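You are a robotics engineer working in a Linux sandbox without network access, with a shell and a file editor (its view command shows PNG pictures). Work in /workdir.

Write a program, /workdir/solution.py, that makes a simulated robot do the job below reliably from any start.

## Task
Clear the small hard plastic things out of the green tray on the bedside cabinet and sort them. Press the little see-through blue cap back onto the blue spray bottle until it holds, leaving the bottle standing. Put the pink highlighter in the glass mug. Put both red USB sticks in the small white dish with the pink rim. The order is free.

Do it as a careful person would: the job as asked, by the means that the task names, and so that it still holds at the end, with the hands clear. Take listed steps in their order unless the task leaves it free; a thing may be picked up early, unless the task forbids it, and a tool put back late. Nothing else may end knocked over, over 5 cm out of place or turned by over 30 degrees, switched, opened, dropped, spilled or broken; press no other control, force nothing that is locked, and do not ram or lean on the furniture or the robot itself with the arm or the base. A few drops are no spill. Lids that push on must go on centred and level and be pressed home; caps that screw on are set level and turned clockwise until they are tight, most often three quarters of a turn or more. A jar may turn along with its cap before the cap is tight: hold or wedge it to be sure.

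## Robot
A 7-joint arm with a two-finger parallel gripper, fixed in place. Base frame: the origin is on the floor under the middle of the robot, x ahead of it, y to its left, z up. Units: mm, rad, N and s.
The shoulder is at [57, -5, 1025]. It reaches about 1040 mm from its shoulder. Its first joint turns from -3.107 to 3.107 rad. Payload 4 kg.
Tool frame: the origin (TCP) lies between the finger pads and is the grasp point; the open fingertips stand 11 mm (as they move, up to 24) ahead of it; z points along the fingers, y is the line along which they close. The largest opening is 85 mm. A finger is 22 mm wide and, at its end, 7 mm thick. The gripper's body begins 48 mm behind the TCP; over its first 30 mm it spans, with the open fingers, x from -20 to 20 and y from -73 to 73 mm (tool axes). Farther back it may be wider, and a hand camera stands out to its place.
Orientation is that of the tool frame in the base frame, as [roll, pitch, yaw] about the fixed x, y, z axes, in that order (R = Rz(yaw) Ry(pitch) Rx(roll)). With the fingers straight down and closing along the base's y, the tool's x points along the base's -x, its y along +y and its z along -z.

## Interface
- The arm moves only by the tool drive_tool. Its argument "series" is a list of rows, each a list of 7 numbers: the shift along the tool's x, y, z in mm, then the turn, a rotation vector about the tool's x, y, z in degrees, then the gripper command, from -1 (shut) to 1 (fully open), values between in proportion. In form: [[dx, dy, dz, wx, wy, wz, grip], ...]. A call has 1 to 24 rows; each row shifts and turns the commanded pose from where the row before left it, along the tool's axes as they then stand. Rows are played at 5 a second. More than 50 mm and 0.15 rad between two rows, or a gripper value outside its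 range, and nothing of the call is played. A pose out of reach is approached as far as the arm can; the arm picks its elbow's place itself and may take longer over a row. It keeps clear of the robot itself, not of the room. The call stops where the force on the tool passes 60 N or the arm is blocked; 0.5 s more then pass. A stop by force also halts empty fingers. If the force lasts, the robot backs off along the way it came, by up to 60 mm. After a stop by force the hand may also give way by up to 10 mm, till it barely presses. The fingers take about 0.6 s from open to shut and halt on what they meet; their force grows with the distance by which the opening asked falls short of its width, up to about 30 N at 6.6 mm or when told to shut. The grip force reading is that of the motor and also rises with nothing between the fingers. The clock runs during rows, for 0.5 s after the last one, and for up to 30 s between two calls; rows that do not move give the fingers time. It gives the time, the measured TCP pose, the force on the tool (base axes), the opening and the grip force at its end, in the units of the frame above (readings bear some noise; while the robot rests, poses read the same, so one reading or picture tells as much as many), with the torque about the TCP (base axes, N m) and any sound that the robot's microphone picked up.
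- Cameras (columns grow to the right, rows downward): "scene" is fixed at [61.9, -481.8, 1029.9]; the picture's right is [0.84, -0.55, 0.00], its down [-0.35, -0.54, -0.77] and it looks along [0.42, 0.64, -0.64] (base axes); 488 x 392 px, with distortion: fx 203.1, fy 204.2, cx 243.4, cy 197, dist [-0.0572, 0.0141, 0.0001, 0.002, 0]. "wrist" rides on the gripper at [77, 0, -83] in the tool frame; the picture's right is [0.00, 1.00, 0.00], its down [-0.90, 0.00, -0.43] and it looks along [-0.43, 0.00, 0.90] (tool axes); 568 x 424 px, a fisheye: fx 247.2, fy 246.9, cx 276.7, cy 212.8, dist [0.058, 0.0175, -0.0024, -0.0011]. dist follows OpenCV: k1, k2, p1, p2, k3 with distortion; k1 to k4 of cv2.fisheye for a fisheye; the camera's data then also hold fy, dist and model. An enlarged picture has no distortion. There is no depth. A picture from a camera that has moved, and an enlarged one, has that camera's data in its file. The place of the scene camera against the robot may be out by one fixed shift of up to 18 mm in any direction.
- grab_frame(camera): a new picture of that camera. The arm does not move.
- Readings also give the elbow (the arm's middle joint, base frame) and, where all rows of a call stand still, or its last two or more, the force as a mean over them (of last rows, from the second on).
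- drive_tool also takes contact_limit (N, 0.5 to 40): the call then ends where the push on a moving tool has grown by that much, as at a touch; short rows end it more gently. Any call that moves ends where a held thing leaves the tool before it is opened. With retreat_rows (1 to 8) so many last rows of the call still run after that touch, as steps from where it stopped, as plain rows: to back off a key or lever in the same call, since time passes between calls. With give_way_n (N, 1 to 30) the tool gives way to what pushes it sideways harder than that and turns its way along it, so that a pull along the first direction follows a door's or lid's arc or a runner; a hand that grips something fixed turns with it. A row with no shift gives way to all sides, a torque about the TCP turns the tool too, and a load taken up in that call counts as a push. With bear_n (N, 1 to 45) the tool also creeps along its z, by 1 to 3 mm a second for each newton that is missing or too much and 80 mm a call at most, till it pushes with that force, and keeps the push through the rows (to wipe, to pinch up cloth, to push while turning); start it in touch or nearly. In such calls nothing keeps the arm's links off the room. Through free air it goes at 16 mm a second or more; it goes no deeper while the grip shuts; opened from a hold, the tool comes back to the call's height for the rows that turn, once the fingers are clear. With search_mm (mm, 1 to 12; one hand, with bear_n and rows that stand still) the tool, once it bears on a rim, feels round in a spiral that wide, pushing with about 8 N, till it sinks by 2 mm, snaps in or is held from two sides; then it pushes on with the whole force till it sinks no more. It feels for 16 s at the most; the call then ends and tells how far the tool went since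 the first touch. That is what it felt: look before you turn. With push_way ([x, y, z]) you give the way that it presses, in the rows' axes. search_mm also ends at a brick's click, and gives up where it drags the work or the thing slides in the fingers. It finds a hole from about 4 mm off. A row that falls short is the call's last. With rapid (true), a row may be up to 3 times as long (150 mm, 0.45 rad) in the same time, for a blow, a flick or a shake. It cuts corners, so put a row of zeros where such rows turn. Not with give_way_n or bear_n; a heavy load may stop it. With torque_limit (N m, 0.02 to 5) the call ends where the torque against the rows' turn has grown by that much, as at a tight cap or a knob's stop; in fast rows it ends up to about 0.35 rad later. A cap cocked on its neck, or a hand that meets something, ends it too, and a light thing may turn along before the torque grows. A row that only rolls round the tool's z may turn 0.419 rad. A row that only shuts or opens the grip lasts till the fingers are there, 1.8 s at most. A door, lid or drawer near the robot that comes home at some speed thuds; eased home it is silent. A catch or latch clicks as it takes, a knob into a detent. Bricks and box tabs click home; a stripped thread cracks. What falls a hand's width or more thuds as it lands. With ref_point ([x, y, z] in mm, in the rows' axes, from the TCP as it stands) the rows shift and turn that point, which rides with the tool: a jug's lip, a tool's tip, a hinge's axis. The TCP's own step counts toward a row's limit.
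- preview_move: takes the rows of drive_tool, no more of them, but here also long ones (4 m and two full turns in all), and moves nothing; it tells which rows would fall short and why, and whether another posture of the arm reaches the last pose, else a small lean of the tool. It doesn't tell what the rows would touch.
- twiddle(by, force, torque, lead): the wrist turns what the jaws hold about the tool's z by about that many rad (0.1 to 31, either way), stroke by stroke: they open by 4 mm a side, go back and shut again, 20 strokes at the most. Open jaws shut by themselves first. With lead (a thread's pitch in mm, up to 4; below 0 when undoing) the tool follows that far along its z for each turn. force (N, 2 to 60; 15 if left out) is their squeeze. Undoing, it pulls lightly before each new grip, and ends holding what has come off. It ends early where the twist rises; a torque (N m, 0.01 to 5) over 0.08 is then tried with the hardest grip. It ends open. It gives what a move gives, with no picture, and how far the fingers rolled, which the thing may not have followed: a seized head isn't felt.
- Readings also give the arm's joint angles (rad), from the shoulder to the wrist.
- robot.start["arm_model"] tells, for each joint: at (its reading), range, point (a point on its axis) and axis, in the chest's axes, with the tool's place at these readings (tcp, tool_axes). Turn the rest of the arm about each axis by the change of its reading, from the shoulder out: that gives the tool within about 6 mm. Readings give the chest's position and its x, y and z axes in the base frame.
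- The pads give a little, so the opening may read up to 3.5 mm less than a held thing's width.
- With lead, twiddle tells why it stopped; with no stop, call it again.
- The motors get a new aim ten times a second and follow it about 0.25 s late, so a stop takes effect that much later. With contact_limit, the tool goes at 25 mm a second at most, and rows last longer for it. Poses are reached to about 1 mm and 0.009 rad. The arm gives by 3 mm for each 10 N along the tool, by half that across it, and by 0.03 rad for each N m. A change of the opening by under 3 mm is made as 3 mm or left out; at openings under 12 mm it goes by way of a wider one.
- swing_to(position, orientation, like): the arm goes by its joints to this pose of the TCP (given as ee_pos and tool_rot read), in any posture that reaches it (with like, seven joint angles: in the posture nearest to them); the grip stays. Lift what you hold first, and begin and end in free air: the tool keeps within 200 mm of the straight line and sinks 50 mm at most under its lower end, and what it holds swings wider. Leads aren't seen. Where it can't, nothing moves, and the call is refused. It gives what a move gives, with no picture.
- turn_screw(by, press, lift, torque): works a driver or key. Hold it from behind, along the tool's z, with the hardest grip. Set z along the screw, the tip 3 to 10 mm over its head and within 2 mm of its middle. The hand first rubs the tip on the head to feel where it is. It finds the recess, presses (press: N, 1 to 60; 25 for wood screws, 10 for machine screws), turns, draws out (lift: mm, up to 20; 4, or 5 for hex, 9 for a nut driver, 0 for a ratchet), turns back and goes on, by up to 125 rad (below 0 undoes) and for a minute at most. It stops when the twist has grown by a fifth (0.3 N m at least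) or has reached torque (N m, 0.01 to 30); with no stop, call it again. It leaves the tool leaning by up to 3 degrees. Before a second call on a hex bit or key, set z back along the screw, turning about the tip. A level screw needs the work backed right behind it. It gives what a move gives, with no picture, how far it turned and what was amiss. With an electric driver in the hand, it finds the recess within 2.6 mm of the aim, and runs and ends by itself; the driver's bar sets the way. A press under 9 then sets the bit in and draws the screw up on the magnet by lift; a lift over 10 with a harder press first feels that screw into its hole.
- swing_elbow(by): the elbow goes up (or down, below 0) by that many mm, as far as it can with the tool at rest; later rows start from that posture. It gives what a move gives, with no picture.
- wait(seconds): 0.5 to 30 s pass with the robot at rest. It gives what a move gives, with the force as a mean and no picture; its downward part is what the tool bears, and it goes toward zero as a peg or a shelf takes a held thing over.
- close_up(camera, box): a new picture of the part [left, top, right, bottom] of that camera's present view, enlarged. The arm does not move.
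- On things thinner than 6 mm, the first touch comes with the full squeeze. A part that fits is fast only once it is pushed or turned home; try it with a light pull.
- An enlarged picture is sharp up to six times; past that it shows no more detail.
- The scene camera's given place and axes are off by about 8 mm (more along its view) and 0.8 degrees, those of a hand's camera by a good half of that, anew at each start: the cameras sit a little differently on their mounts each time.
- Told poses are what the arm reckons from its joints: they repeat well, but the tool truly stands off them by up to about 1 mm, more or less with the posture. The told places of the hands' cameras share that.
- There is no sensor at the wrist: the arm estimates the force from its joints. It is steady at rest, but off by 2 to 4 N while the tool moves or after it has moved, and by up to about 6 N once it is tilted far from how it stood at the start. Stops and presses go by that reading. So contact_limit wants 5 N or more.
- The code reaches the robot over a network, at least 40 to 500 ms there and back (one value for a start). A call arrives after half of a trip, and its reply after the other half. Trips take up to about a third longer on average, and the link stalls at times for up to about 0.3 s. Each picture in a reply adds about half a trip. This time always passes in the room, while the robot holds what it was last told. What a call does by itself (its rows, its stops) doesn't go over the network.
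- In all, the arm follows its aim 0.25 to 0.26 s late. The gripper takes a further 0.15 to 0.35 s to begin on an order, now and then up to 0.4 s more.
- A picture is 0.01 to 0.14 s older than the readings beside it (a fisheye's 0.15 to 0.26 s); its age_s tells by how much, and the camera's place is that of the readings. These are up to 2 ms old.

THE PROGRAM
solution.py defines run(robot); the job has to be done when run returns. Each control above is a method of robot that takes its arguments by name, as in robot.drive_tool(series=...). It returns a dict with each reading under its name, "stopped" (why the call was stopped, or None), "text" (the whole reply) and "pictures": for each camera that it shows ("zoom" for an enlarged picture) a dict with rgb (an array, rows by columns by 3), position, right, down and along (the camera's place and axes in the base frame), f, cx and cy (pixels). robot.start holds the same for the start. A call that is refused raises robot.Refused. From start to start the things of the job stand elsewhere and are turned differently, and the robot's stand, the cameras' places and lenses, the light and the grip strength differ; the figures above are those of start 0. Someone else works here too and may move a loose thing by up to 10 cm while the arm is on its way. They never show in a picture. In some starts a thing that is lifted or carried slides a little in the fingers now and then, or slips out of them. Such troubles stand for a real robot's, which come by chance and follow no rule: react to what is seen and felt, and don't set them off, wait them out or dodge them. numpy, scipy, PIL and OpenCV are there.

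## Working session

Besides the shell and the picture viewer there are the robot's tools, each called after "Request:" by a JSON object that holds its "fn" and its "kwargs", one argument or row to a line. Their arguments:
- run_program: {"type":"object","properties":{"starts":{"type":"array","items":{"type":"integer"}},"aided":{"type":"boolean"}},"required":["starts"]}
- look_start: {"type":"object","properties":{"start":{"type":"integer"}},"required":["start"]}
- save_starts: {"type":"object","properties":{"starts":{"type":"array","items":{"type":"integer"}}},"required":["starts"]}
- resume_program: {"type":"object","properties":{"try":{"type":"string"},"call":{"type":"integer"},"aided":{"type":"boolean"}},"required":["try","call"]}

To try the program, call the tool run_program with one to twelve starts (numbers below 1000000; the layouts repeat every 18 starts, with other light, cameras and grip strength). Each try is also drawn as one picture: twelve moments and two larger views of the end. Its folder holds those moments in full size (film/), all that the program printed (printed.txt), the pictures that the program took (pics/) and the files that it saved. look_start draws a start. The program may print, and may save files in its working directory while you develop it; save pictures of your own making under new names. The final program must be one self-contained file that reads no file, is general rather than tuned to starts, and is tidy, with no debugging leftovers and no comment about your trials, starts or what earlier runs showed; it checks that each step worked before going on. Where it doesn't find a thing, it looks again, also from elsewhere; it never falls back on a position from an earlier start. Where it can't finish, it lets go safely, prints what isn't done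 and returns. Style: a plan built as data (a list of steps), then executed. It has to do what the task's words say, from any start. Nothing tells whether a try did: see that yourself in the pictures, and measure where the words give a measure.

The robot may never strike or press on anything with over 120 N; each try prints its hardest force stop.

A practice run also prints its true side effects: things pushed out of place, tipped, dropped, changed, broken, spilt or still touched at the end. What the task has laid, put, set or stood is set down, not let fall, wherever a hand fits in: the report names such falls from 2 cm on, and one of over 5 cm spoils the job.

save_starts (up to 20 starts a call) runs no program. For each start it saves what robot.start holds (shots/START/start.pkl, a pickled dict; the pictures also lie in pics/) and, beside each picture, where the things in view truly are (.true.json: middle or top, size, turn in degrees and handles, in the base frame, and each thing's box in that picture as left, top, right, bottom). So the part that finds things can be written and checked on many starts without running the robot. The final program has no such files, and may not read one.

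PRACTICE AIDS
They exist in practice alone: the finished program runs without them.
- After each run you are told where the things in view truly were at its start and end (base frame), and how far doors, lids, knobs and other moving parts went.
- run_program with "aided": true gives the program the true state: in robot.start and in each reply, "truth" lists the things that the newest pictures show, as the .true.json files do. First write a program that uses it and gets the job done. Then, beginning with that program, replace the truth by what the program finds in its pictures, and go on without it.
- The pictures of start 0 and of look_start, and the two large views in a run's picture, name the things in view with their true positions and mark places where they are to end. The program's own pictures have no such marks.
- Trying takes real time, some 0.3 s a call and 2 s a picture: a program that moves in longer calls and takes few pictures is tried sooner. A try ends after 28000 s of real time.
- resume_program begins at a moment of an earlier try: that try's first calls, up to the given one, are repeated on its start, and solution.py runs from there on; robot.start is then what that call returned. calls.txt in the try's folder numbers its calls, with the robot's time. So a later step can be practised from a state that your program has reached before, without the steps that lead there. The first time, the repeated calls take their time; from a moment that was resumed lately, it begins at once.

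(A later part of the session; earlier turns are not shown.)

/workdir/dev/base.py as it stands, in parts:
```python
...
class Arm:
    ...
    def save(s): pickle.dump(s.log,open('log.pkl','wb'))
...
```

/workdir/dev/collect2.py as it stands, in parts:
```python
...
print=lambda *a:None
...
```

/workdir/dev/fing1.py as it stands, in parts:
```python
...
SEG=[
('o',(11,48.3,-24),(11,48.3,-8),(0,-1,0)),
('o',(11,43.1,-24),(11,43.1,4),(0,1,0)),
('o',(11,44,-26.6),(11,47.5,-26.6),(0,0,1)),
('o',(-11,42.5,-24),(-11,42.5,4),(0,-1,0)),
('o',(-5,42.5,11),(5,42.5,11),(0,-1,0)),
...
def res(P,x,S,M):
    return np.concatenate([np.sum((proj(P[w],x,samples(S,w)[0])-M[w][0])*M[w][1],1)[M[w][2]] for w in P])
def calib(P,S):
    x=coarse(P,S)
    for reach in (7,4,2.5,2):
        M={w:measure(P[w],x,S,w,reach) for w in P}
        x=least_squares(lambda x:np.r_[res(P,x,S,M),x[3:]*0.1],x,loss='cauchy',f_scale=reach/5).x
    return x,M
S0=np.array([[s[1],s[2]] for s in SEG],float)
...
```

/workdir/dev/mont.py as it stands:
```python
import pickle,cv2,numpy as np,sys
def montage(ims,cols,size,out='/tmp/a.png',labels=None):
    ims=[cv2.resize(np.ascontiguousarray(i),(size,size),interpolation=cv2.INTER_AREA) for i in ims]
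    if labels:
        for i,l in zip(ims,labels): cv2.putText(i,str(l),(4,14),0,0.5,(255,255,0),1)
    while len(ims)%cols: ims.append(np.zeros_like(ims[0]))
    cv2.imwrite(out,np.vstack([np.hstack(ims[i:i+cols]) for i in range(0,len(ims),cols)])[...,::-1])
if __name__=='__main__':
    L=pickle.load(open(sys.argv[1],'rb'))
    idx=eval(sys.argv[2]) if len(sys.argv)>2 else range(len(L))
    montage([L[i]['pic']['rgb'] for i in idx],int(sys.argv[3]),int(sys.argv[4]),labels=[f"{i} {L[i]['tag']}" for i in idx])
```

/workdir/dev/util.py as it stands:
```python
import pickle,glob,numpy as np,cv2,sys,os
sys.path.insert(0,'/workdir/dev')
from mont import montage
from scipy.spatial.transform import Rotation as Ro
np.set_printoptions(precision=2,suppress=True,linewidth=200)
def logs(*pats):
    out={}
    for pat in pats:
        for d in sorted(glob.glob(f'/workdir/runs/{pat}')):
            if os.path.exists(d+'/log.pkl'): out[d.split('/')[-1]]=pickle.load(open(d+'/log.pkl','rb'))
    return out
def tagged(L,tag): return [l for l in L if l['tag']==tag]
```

View /tmp/a.png

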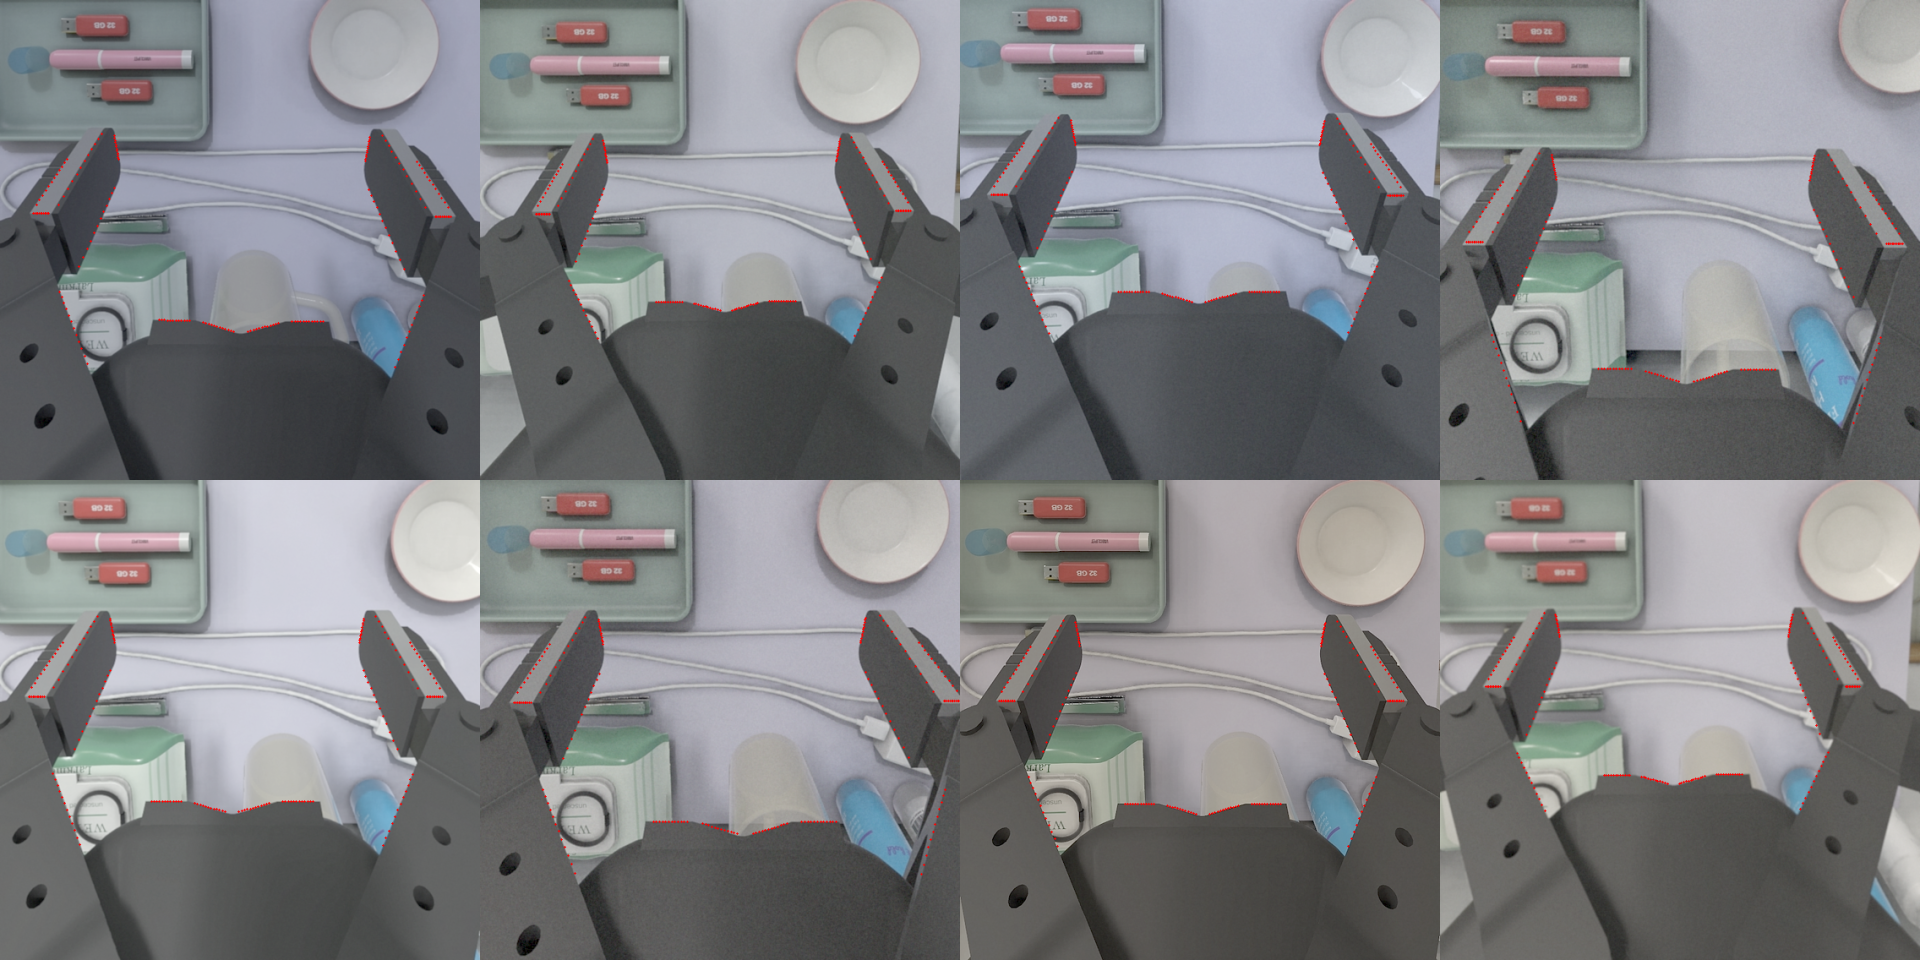

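```bash
cd /workdir; cat > dev/fing2.py <<'E'
import sys; sys.path.insert(0,'dev')
from fing1 import *
import fing1
from scipy.sparse import lil_matrix
BA={2:[-1.67,-4.39,2.6,0.24,-0.22,0],4:[1.93,1.36,-0.91,1.29,-1.47,0.86],5:[-3.73,2.93,5.05,1.3,-0.72,1.71],7:[-0.51,-0.62,-5.27,0.29,-0.35,0.53],8:[0.61,-1.36,-10.2,-1.81,2.04,0.78],10:[-0.52,0.9,-1.61,-0.82,-1.37,-0.25],12:[-0.45,-1.26,-12.75,1.39,0.12,0.1],17:[0.07,7.84,-2.47,-0.36,0.88,1.02]}
SEG.pop(7); S0=np.array([[s[1],s[2]] for s in SEG],float)
D={}
for k,L in logs('011_*').items(): D[k]={'o':tagged(L,'fing85')[0]['pic'],'c':tagged(L,'fing0')[0]['pic']}
for k,L in logs('010_*','009_*').items(): D[k]={'o':tagged(L,'fing')[0]['pic'],'c':tagged(L,'fing')[1]['pic']}
names=['yo','yi','zb','yf','zt','splay','xp','zp','zn1','zn2','yc','zcb','zct','xfar']
def build(m):
    yo,yi,zb,yf,zt,sp,xp,zp,zn1,zn2,yc,zcb,zct,xf=m
    return np.array([[(11,yo+sp*-24,-24),(11,yo+sp*-8,-8)],[(11,yi+sp*-24,-24),(11,yi+sp*4,4)],[(11,44,zb),(11,47.5,zb)],[(xf,yf+sp*-24,-24),(xf,yf+sp*4,4)],[(-5,yf+sp*zt,zt),(5,yf+sp*zt,zt)],
      [(xp,6.7,zp),(xp,10.3,zp)],[(xp,1,zn1),(xp,4.8,zn2)],[(11,yc,-11),(11,yc,9)],[(11,1.5,zcb),(11,4.8,zcb)],[(11,1.5,zct),(11,4.8,zct)]],float)
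m0=np.array([48.3,43.1,-26.6,42.5,11,0,27,-57.6,-58.9,-57.8,5.6,-13.5,19.9,-11])
m=m0.copy(); keys=list(D)
for it in range(4):
    S=build(m); X={}; M={}
    for k in keys: X[k],M[k]=calib(D[k],S)
    def F(v):
        m=v[:14]; S=build(m); xs=v[14:].reshape(-1,6); out=[]
        for k,x in zip(keys,xs):
            r=res(D[k],x,S,M[k]); r=r/np.sqrt(1+(r/0.5)**2); s=int(k.split('start')[1])
            out+=[r*1.0,x[3:]*0.3]
            if k.startswith('011'): out.append((x-BA[s])/0.6)
        out.append([(m[13]+11)*10,(m[3]-42.55)*5,(m[4]-11)*1])
        return np.concatenate(out)
    r=least_squares(F,np.r_[m,np.concatenate([X[k] for k in keys])],max_nfev=8); m=r.x[:14]
    print(dict(zip(names,np.round(m,3))),r.cost)
S=build(m)
for k in sorted(keys,key=lambda k:int(k.split('start')[1])):
    x,Mk=calib(D[k],S); r=res(D[k],x,S,Mk); s=int(k.split('start')[1]); print(k,x,len(r),'%.2f'%np.median(abs(r)),(x-BA[s]) if s in BA else '')
np.save('/tmp/m.npy',m)
E
time python3 dev/fing2.py
```

```text
{'yo': np.float64(49.256), 'yi': np.float64(44.159), 'zb': np.float64(-27.058), 'yf': np.float64(42.672), 'zt': np.float64(10.461), 'splay': np.float64(0.0), 'xp': np.float64(10.286), 'zp': np.float64(-49.236), 'zn1': np.float64(-51.095), 'zn2': np.float64(-50.097), 'yc': np.float64(5.669), 'zcb': np.float64(-14.053), 'zct': np.float64(19.905), 'xfar': np.float64(-10.996)} 76.56682459528717
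{'yo': np.float64(49.244), 'yi': np.float64(44.151), 'zb': np.float64(-27.086), 'yf': np.float64(42.66), 'zt': np.float64(10.441), 'splay': np.float64(0.0), 'xp': np.float64(9.775), 'zp': np.float64(-48.976), 'zn1': np.float64(-50.839), 'zn2': np.float64(-49.814), 'yc': np.float64(5.665), 'zcb': np.float64(-14.095), 'zct': np.float64(19.841), 'xfar': np.float64(-10.995)} 81.42437717806148
{'yo': np.float64(49.244), 'yi': np.float64(44.152), 'zb': np.float64(-27.085), 'yf': np.float64(42.66), 'zt': np.float64(10.441), 'splay': np.float64(0.0), 'xp': np.float64(9.776), 'zp': np.float64(-48.976), 'zn1': np.float64(-50.839), 'zn2': np.float64(-49.814), 'yc': np.float64(5.665), 'zcb': np.float64(-14.094), 'zct': np.float64(19.842), 'xfar': np.float64(-10.995)} 82.02272807510862
{'yo': np.float64(49.244), 'yi': np.float64(44.152), 'zb': np.float64(-27.085), 'yf': np.float64(42.66), 'zt': np.float64(10.441), 'splay': np.float64(0.0), 'xp': np.float64(9.776), 'zp': np.float64(-48.976), 'zn1': np.float64(-50.839), 'zn2': np.float64(-49.814), 'yc': np.float64(5.665), 'zcb': np.float64(-14.094), 'zct': np.float64(19.842), 'xfar': np.float64(-10.995)} 82.02733042737047
009_start0 [ 1.52 -5.35  4.12 -1.52  0.76  0.77] 206 0.11 
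010_start1 [-2.23  0.83 -0.48  0.4  -2.51  0.22] 212 0.06 
011_start2 [-1.09 -3.9   2.04  0.12 -0.39 -0.95] 231 0.07 [ 0.58  0.49 -0.56 -0.12 -0.17 -0.95]
010_start2 [-1.19 -4.14  2.07 -0.36 -0.28 -1.04] 213 0.09 [ 0.48  0.25 -0.53 -0.6  -0.06 -1.04]
010_start3 [-2.7   1.34 -1.95 -0.44  0.16 -1.14] 230 0.09 
011_start4 [ 1.83  1.31 -2.13  0.87 -1.5   0.7 ] 238 0.06 [-0.1  -0.05 -1.22 -0.42 -0.03 -0.16]
010_start4 [ 1.73  1.28 -2.15  0.87 -1.38  0.58] 229 0.06 [-0.2  -0.08 -1.24 -0.42  0.09 -0.28]
011_start5 [-3.34  2.26  3.9   0.5  -0.91  0.13] 234 0.06 [ 0.39 -0.67 -1.15 -0.8  -0.19 -1.58]
010_start5 [-3.47  2.26  3.9   0.53 -0.69  0.07] 216 0.08 [ 0.26 -0.67 -1.15 -0.77  0.03 -1.64]
010_start6 [-0.08  6.09 -7.87  0.28  1.19 -0.05] 238 0.08 
011_start7 [-0.33 -1.03 -4.18 -0.05 -0.29  0.1 ] 238 0.08 [ 0.18 -0.41  1.09 -0.34  0.06 -0.43]
010_start7 [-0.43 -1.13 -4.18 -0.2  -0.15  0.02] 235 0.07 [ 0.08 -0.51  1.09 -0.49  0.2  -0.51]
011_start8 [  0.58  -0.52 -10.77  -1.07   2.05   0.65] 240 0.10 [-0.03  0.84 -0.57  0.74  0.01 -0.13]
009_start8 [  0.47  -0.63 -10.78  -1.27   2.17   0.52] 237 0.09 [-0.14  0.73 -0.58  0.54  0.13 -0.26]
010_start9 [-5.44 -3.55 12.77 -0.94 -0.49  0.17] 149 0.13 
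011_start10 [ 0.28  1.51 -1.29 -0.19 -1.98 -0.57] 237 0.05 [ 0.8   0.61  0.32  0.63 -0.61 -0.32]
010_start10 [ 0.15  1.43 -1.3  -0.32 -1.79 -0.62] 230 0.06 [ 0.67  0.53  0.31  0.5  -0.42 -0.37]
010_start11 [ 2.91  1.04 -0.95  0.21  1.09  0.04] 211 0.10 
011_start12 [ -1.4   -0.5  -10.95   1.87   0.93   0.05] 237 0.06 [-0.95  0.76  1.8   0.48  0.81 -0.05]
010_start12 [ -1.54  -0.54 -10.97   1.85   1.06  -0.13] 235 0.05 [-1.09  0.72  1.78  0.46  0.94 -0.23]
011_start17 [-0.2   6.12 -2.1  -0.19  1.26  0.53] 236 0.07 [-0.27 -1.72  0.37  0.17  0.38 -0.49]
010_start17 [-0.3   6.1  -2.1  -0.22  1.42  0.45] 231 0.08 [-0.37 -1.74  0.37  0.14  0.54 -0.57]
real	1m55.331s
user	2m1.263s
sys	0m0.904s
```

```bash
cd /workdir; python3 - <<'E'
import sys; sys.path.insert(0,'dev')
from util import *
A=logs('010_start3','010_start9','010_start17')
ims=[];lab=[]
for k,L in A.items():
    for l in tagged(L,'look')+tagged(L,'over'): ims.append(l['pic']['rgb']); lab.append(k+l['tag']+' f%d'%l['pic']['f'])
montage(ims,4,480,'/tmp/b.png',lab)
import json
for s in range(18):
    T={}
    for c in ('scene','wrist'):
        for t in json.load(open(f'shots/{s}/pics/000_{c}.true.json'))['things']: T[t['name']]=t
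    tr=np.array(T['small tray']['centre']); U=np.array([[.7071,-.7071,0],[.7071,.7071,0]])
    print(s,tr[:2],*[f"{n[:6]} {np.round(U@(np.array(T[n]['centre'])-tr))} {T[n]['yaw']:.0f}" for n in ('trinket dish','glass mug','blue spray bottle') if n in T])
E
```

```text
0 [ 750. -113.] trinke [-301.   -1.] -11 glass  [-170.  238.] 45 blue s [-257.  250.] 55Traceback (most recent call last):
  File "<stdin>", line 13, in <module>
KeyError: 'small tray'
```

View /tmp/b.png

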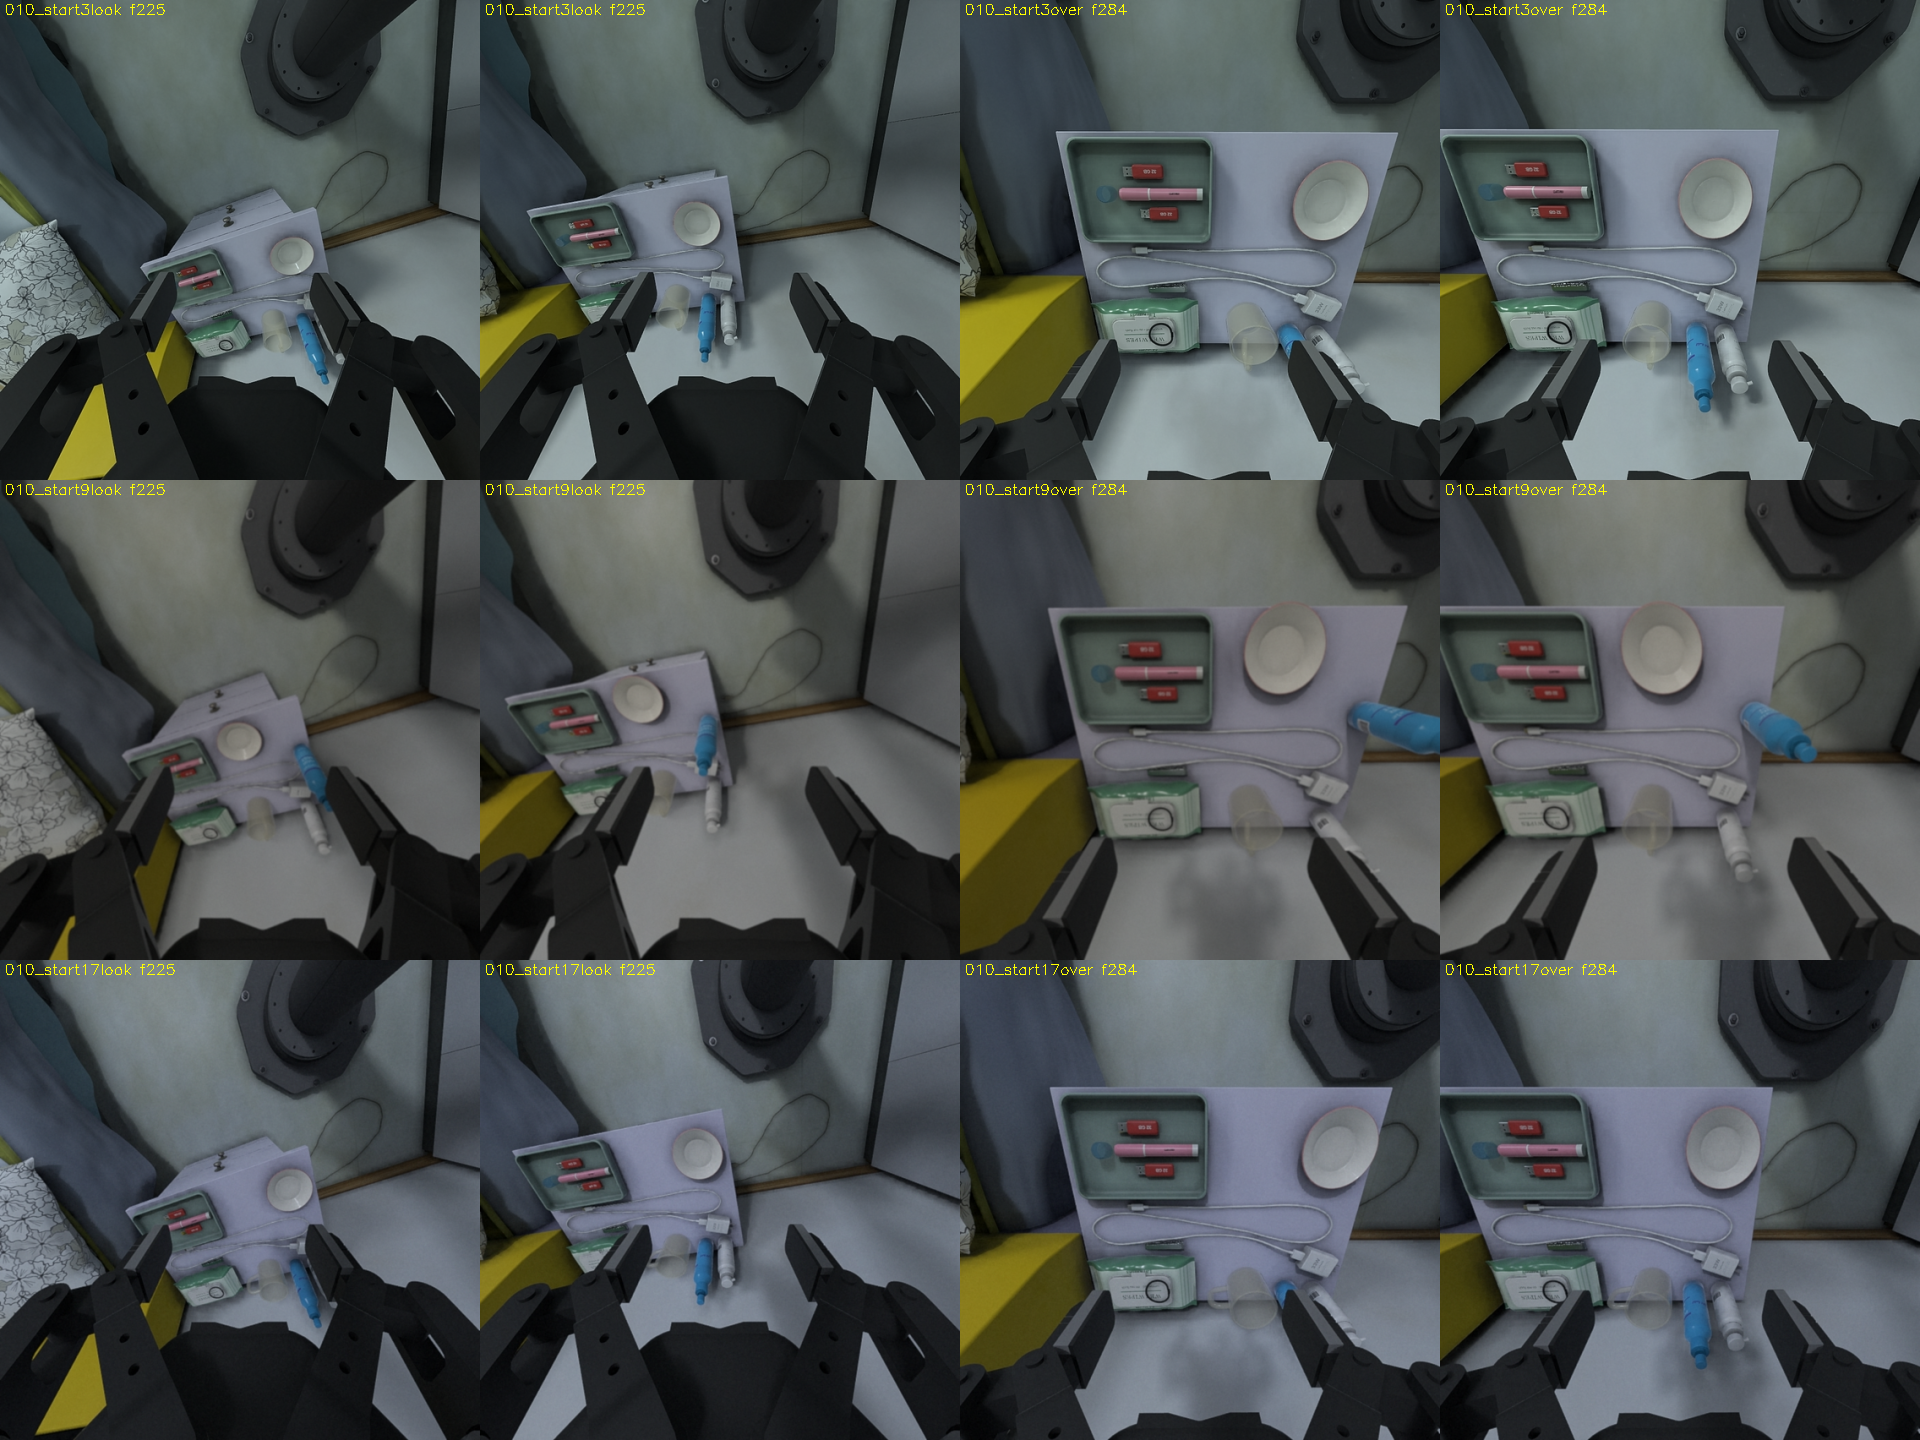

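```bash
cd /workdir; cat > dev/col.py <<'E'
import sys; sys.path.insert(0,'dev')
from util import *
A=logs('010_*','009_*')
def pr(p,X):
    q=(np.array(X)-p['position'])@np.column_stack([p['right'],p['down'],p['along']]); return q[:2]/q[2]*p['f']+[p['cx'],p['cy']]
u=np.array([.7071,-.7071,0]); v=np.array([.7071,.7071,0]); Z=np.array([0,0,1])
np.set_printoptions(precision=2)
for k,L in A.items():
    f=tagged(L,'fing')[0]['pic']['rgb']; g=f[500:560,230:340].reshape(-1,3).mean(0)
    l=tagged(L,'over')[1]; p=l['pic']; T={t['name']:np.array(t['centre']) for t in l['truth']}
    def c(X,h=2):
        x,y=np.rint(pr(p,X)).astype(int); return np.median(p['rgb'][y-h:y+h+1,x-h:x+h+1].reshape(-1,3),0)
    pen=T['highlighter']
    S=dict(top=c(pen-105*u-12*Z+60*v),top2=c(pen-105*u-12*Z-50*v),tray=c(pen-50*u-40*v-8*Z),pen=c(pen+5*Z,1),red=c(pen+10*u-36*v,1),cap=c(pen+80*u+5*Z),dish=c(T['trinket dish']),bot=c(T['blue spray bottle']+40*Z),mug=c(T['glass mug']-19*v-20*Z))
    def ab(x): x=np.log(x+1); return np.array([x[0]-x[1],x[2]-x[1]])
    print(k[4:].ljust(8),'g',g.mean().round(),ab(g),' '.join(f"{n}:{S[n].mean():.0f} {(ab(S[n])-ab(g))[0]:+.2f} {(ab(S[n])-ab(g))[1]:+.2f}" for n in S))
E
python3 dev/col.py
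```

```text
start1   g 25.0 [-0.09 -0.02] top:112 +0.03 +0.13 top2:122 +0.04 +0.12 tray:75 -0.11 -0.06 pen:133 +0.37 +0.12 red:59 +0.20 -0.07 cap:67 -0.39 +0.15 dish:131 +0.04 -0.04 bot:100 -0.77 +0.29 mug:110 +0.04 -0.02
start10  g 26.0 [-0.07  0.08] top:118 +0.02 +0.11 top2:123 +0.03 +0.11 tray:80 -0.11 -0.04 pen:100 +0.46 +0.12 red:59 +1.00 -0.03 cap:68 -0.38 +0.14 dish:135 +0.04 -0.04 bot:94 -0.79 +0.30 mug:100 +0.05 -0.03
start11  g 28.0 [-0.07  0.03] top:134 +0.05 +0.10 top2:131 +0.04 +0.11 tray:83 -0.09 -0.04 pen:115 +0.46 +0.14 red:74 +0.81 -0.03 cap:69 -0.28 +0.07 dish:145 +0.04 -0.04 bot:92 -0.79 +0.31 mug:109 +0.05 -0.02
start12  g 27.0 [-0.05 -0.  ] top:119 +0.03 +0.11 top2:129 +0.04 +0.10 tray:71 -0.10 -0.05 pen:105 +0.36 +0.10 red:66 -0.11 -0.05 cap:67 -0.35 +0.16 dish:130 +0.04 -0.03 bot:90 -0.81 +0.30 mug:103 +0.04 -0.03
start17  g 30.0 [-0.07  0.09] top:127 +0.02 +0.10 top2:131 +0.03 +0.09 tray:83 -0.10 -0.06 pen:41 +0.31 +0.04 red:104 +0.28 -0.05 cap:63 -0.39 +0.09 dish:139 +0.04 -0.05 bot:88 -0.89 +0.30 mug:114 +0.03 -0.04
start2   g 70.0 [-0.03  0.02] top:100 +0.01 +0.10 top2:120 +0.01 +0.10 tray:63 -0.12 -0.08 pen:137 +0.33 +0.08 red:61 +0.60 -0.06 cap:64 -0.35 +0.07 dish:111 +0.03 -0.06 bot:103 -0.76 +0.26 mug:117 +0.03 -0.05
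start3   g 39.0 [-0.11 -0.  ] top:122 +0.02 +0.12 top2:140 +0.02 +0.11 tray:82 -0.12 -0.04 pen:96 +0.44 +0.13 red:66 +0.96 -0.04 cap:79 -0.32 +0.13 dish:142 +0.03 -0.03 bot:123 -0.78 +0.28 mug:137 +0.04 -0.05
start4   g 41.0 [-0.03 -0.02] top:176 +0.02 +0.11 top2:186 +0.02 +0.11 tray:119 -0.13 -0.05 pen:165 +0.40 +0.14 red:100 +0.34 -0.04 cap:103 -0.37 +0.13 dish:192 +0.03 -0.02 bot:134 -0.76 +0.29 mug:151 +0.03 -0.03
start5   g 34.0 [ 0.   -0.02] top:134 +0.01 +0.12 top2:142 +0.01 +0.12 tray:93 -0.13 -0.04 pen:111 +0.45 +0.14 red:80 +0.70 -0.01 cap:79 -0.40 +0.15 dish:151 +0.02 -0.01 bot:112 -0.78 +0.29 mug:128 +0.03 -0.02
start6   g 32.0 [-0.04 -0.02] top:140 +0.04 +0.07 top2:148 +0.04 +0.10 tray:92 -0.09 -0.08 pen:84 +0.42 +0.05 red:119 +0.34 -0.02 cap:83 -0.35 +0.13 dish:156 +0.05 -0.04 bot:99 -0.85 +0.31 mug:128 +0.04 -0.04
start7   g 29.0 [ 0.04 -0.09] top:97 +0.03 +0.12 top2:108 +0.02 +0.13 tray:62 -0.12 -0.07 pen:98 +0.42 +0.14 red:50 +0.44 -0.06 cap:58 -0.37 +0.15 dish:110 +0.04 -0.04 bot:82 -0.81 +0.32 mug:94 +0.01 -0.02
start9   g 126.0 [-0.02  0.01] top:120 +0.02 +0.09 top2:115 +0.03 +0.08 tray:80 -0.12 -0.09 pen:88 +0.48 +0.11 red:100 +0.32 -0.04 cap:64 -0.26 +0.03 dish:136 +0.03 -0.07 bot:87 -0.83 +0.27 mug:108 +0.03 -0.06
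start0   g 94.0 [-0.01 -0.02] top:123 +0.04 +0.08 top2:126 +0.04 +0.08 tray:75 -0.11 -0.10 pen:113 +0.43 +0.10 red:67 +0.78 -0.04 cap:63 -0.29 +0.02 dish:132 +0.04 -0.08 bot:86 -0.81 +0.28 mug:99 +0.03 -0.06
start8   g 33.0 [ 0.01 -0.07] top:134 +0.02 +0.13 top2:143 +0.02 +0.13 tray:81 -0.12 -0.03 pen:137 +0.38 +0.13 red:76 +0.49 -0.04 cap:77 -0.29 +0.09 dish:146 +0.03 -0.02 bot:94 -0.81 +0.33 mug:124 +0.02 -0.02
```

```bash
cd /workdir; python3 - <<'E'
import sys; sys.path.insert(0,'dev')
from util import *
A=logs('010_start1','010_start7','010_start17','010_start6')
ims=[];lab=[]
for k,L in A.items():
    f=tagged(L,'fing')[0]['pic']['rgb']; g=f[520:566,230:340].reshape(-1,3).mean(0); g/=g.mean()
    for l in tagged(L,'over')[1:]+tagged(L,'mugnear')+tagged(L,'mugdone'):
        im=cv2.GaussianBlur(l['pic']['rgb'].astype(np.float32)/g,(0,0),1.5); x=np.log(im+3)
        y=x[...,0]-x[...,2]
        ims.append(cv2.applyColorMap(np.clip(128+y*700,0,255).astype(np.uint8),cv2.COLORMAP_JET)[...,::-1]); lab.append(k+l['tag'])
    ims.append(tagged(L,'mugnear')[0]['pic']['rgb']); lab.append('')
montage(ims,4,400,'/tmp/b.png',lab)
E
```

```text
(no output)
```

View /tmp/b.png

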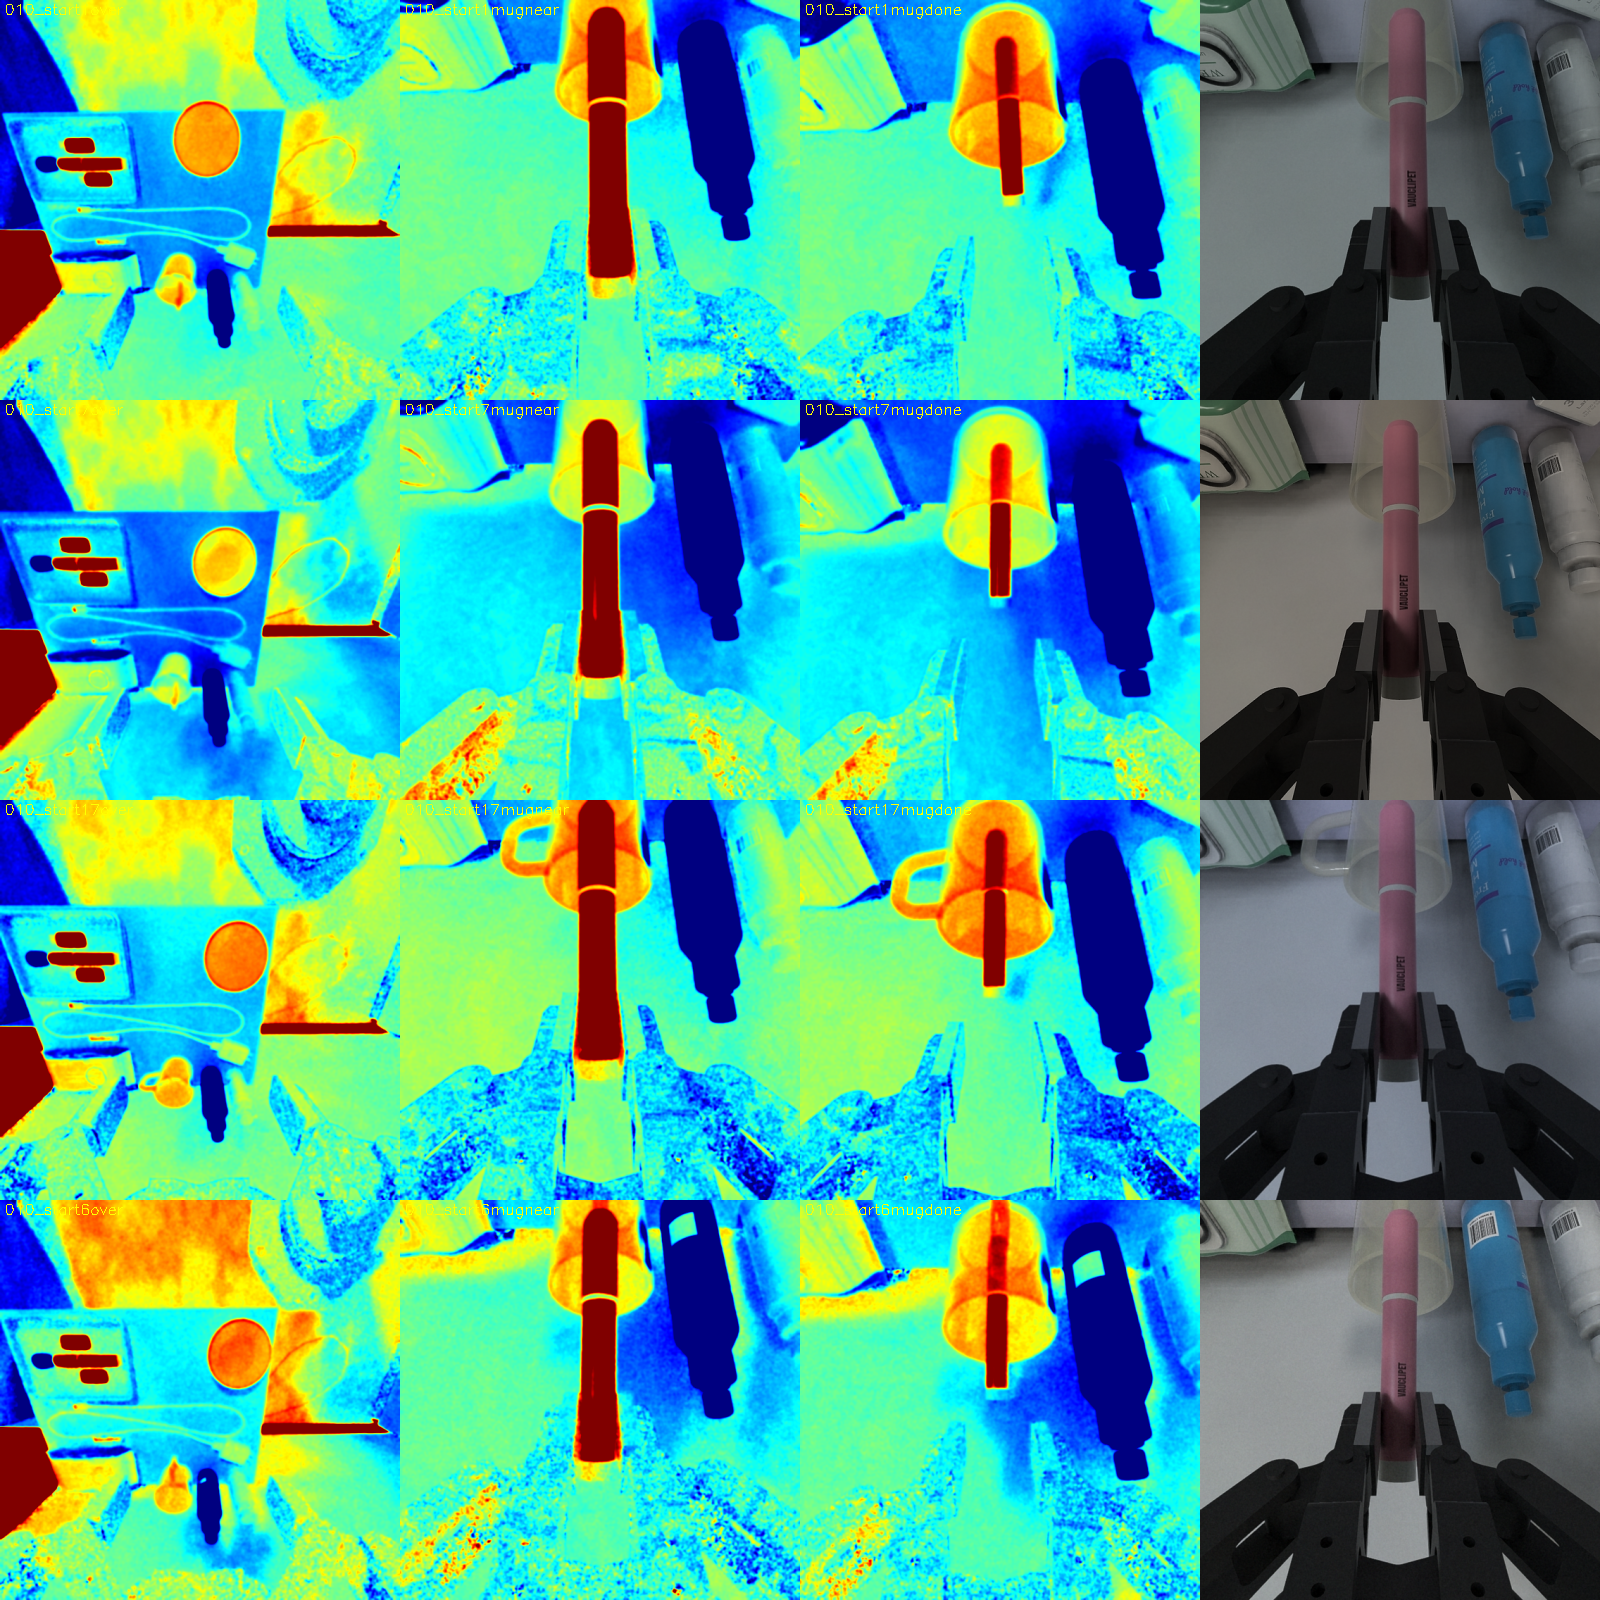

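```bash
cd /workdir; python3 - <<'E'
import sys; sys.path.insert(0,'dev')
from util import *
A=logs('010_start1','010_start9','010_start17')
ims=[];lab=[]
for k,L in A.items():
    for l in tagged(L,'cap')[1:]+tagged(L,'capzoom')+tagged(L,'caphover')+tagged(L,'caplow'):
        ims.append((255*(l['pic']['rgb']/255.)**0.7).astype(np.uint8)); lab.append(k+l['tag']+' f%d'%l['pic']['f'])
montage(ims,4,480,'/tmp/b.png',lab)
E
```

```text
(no output)
```

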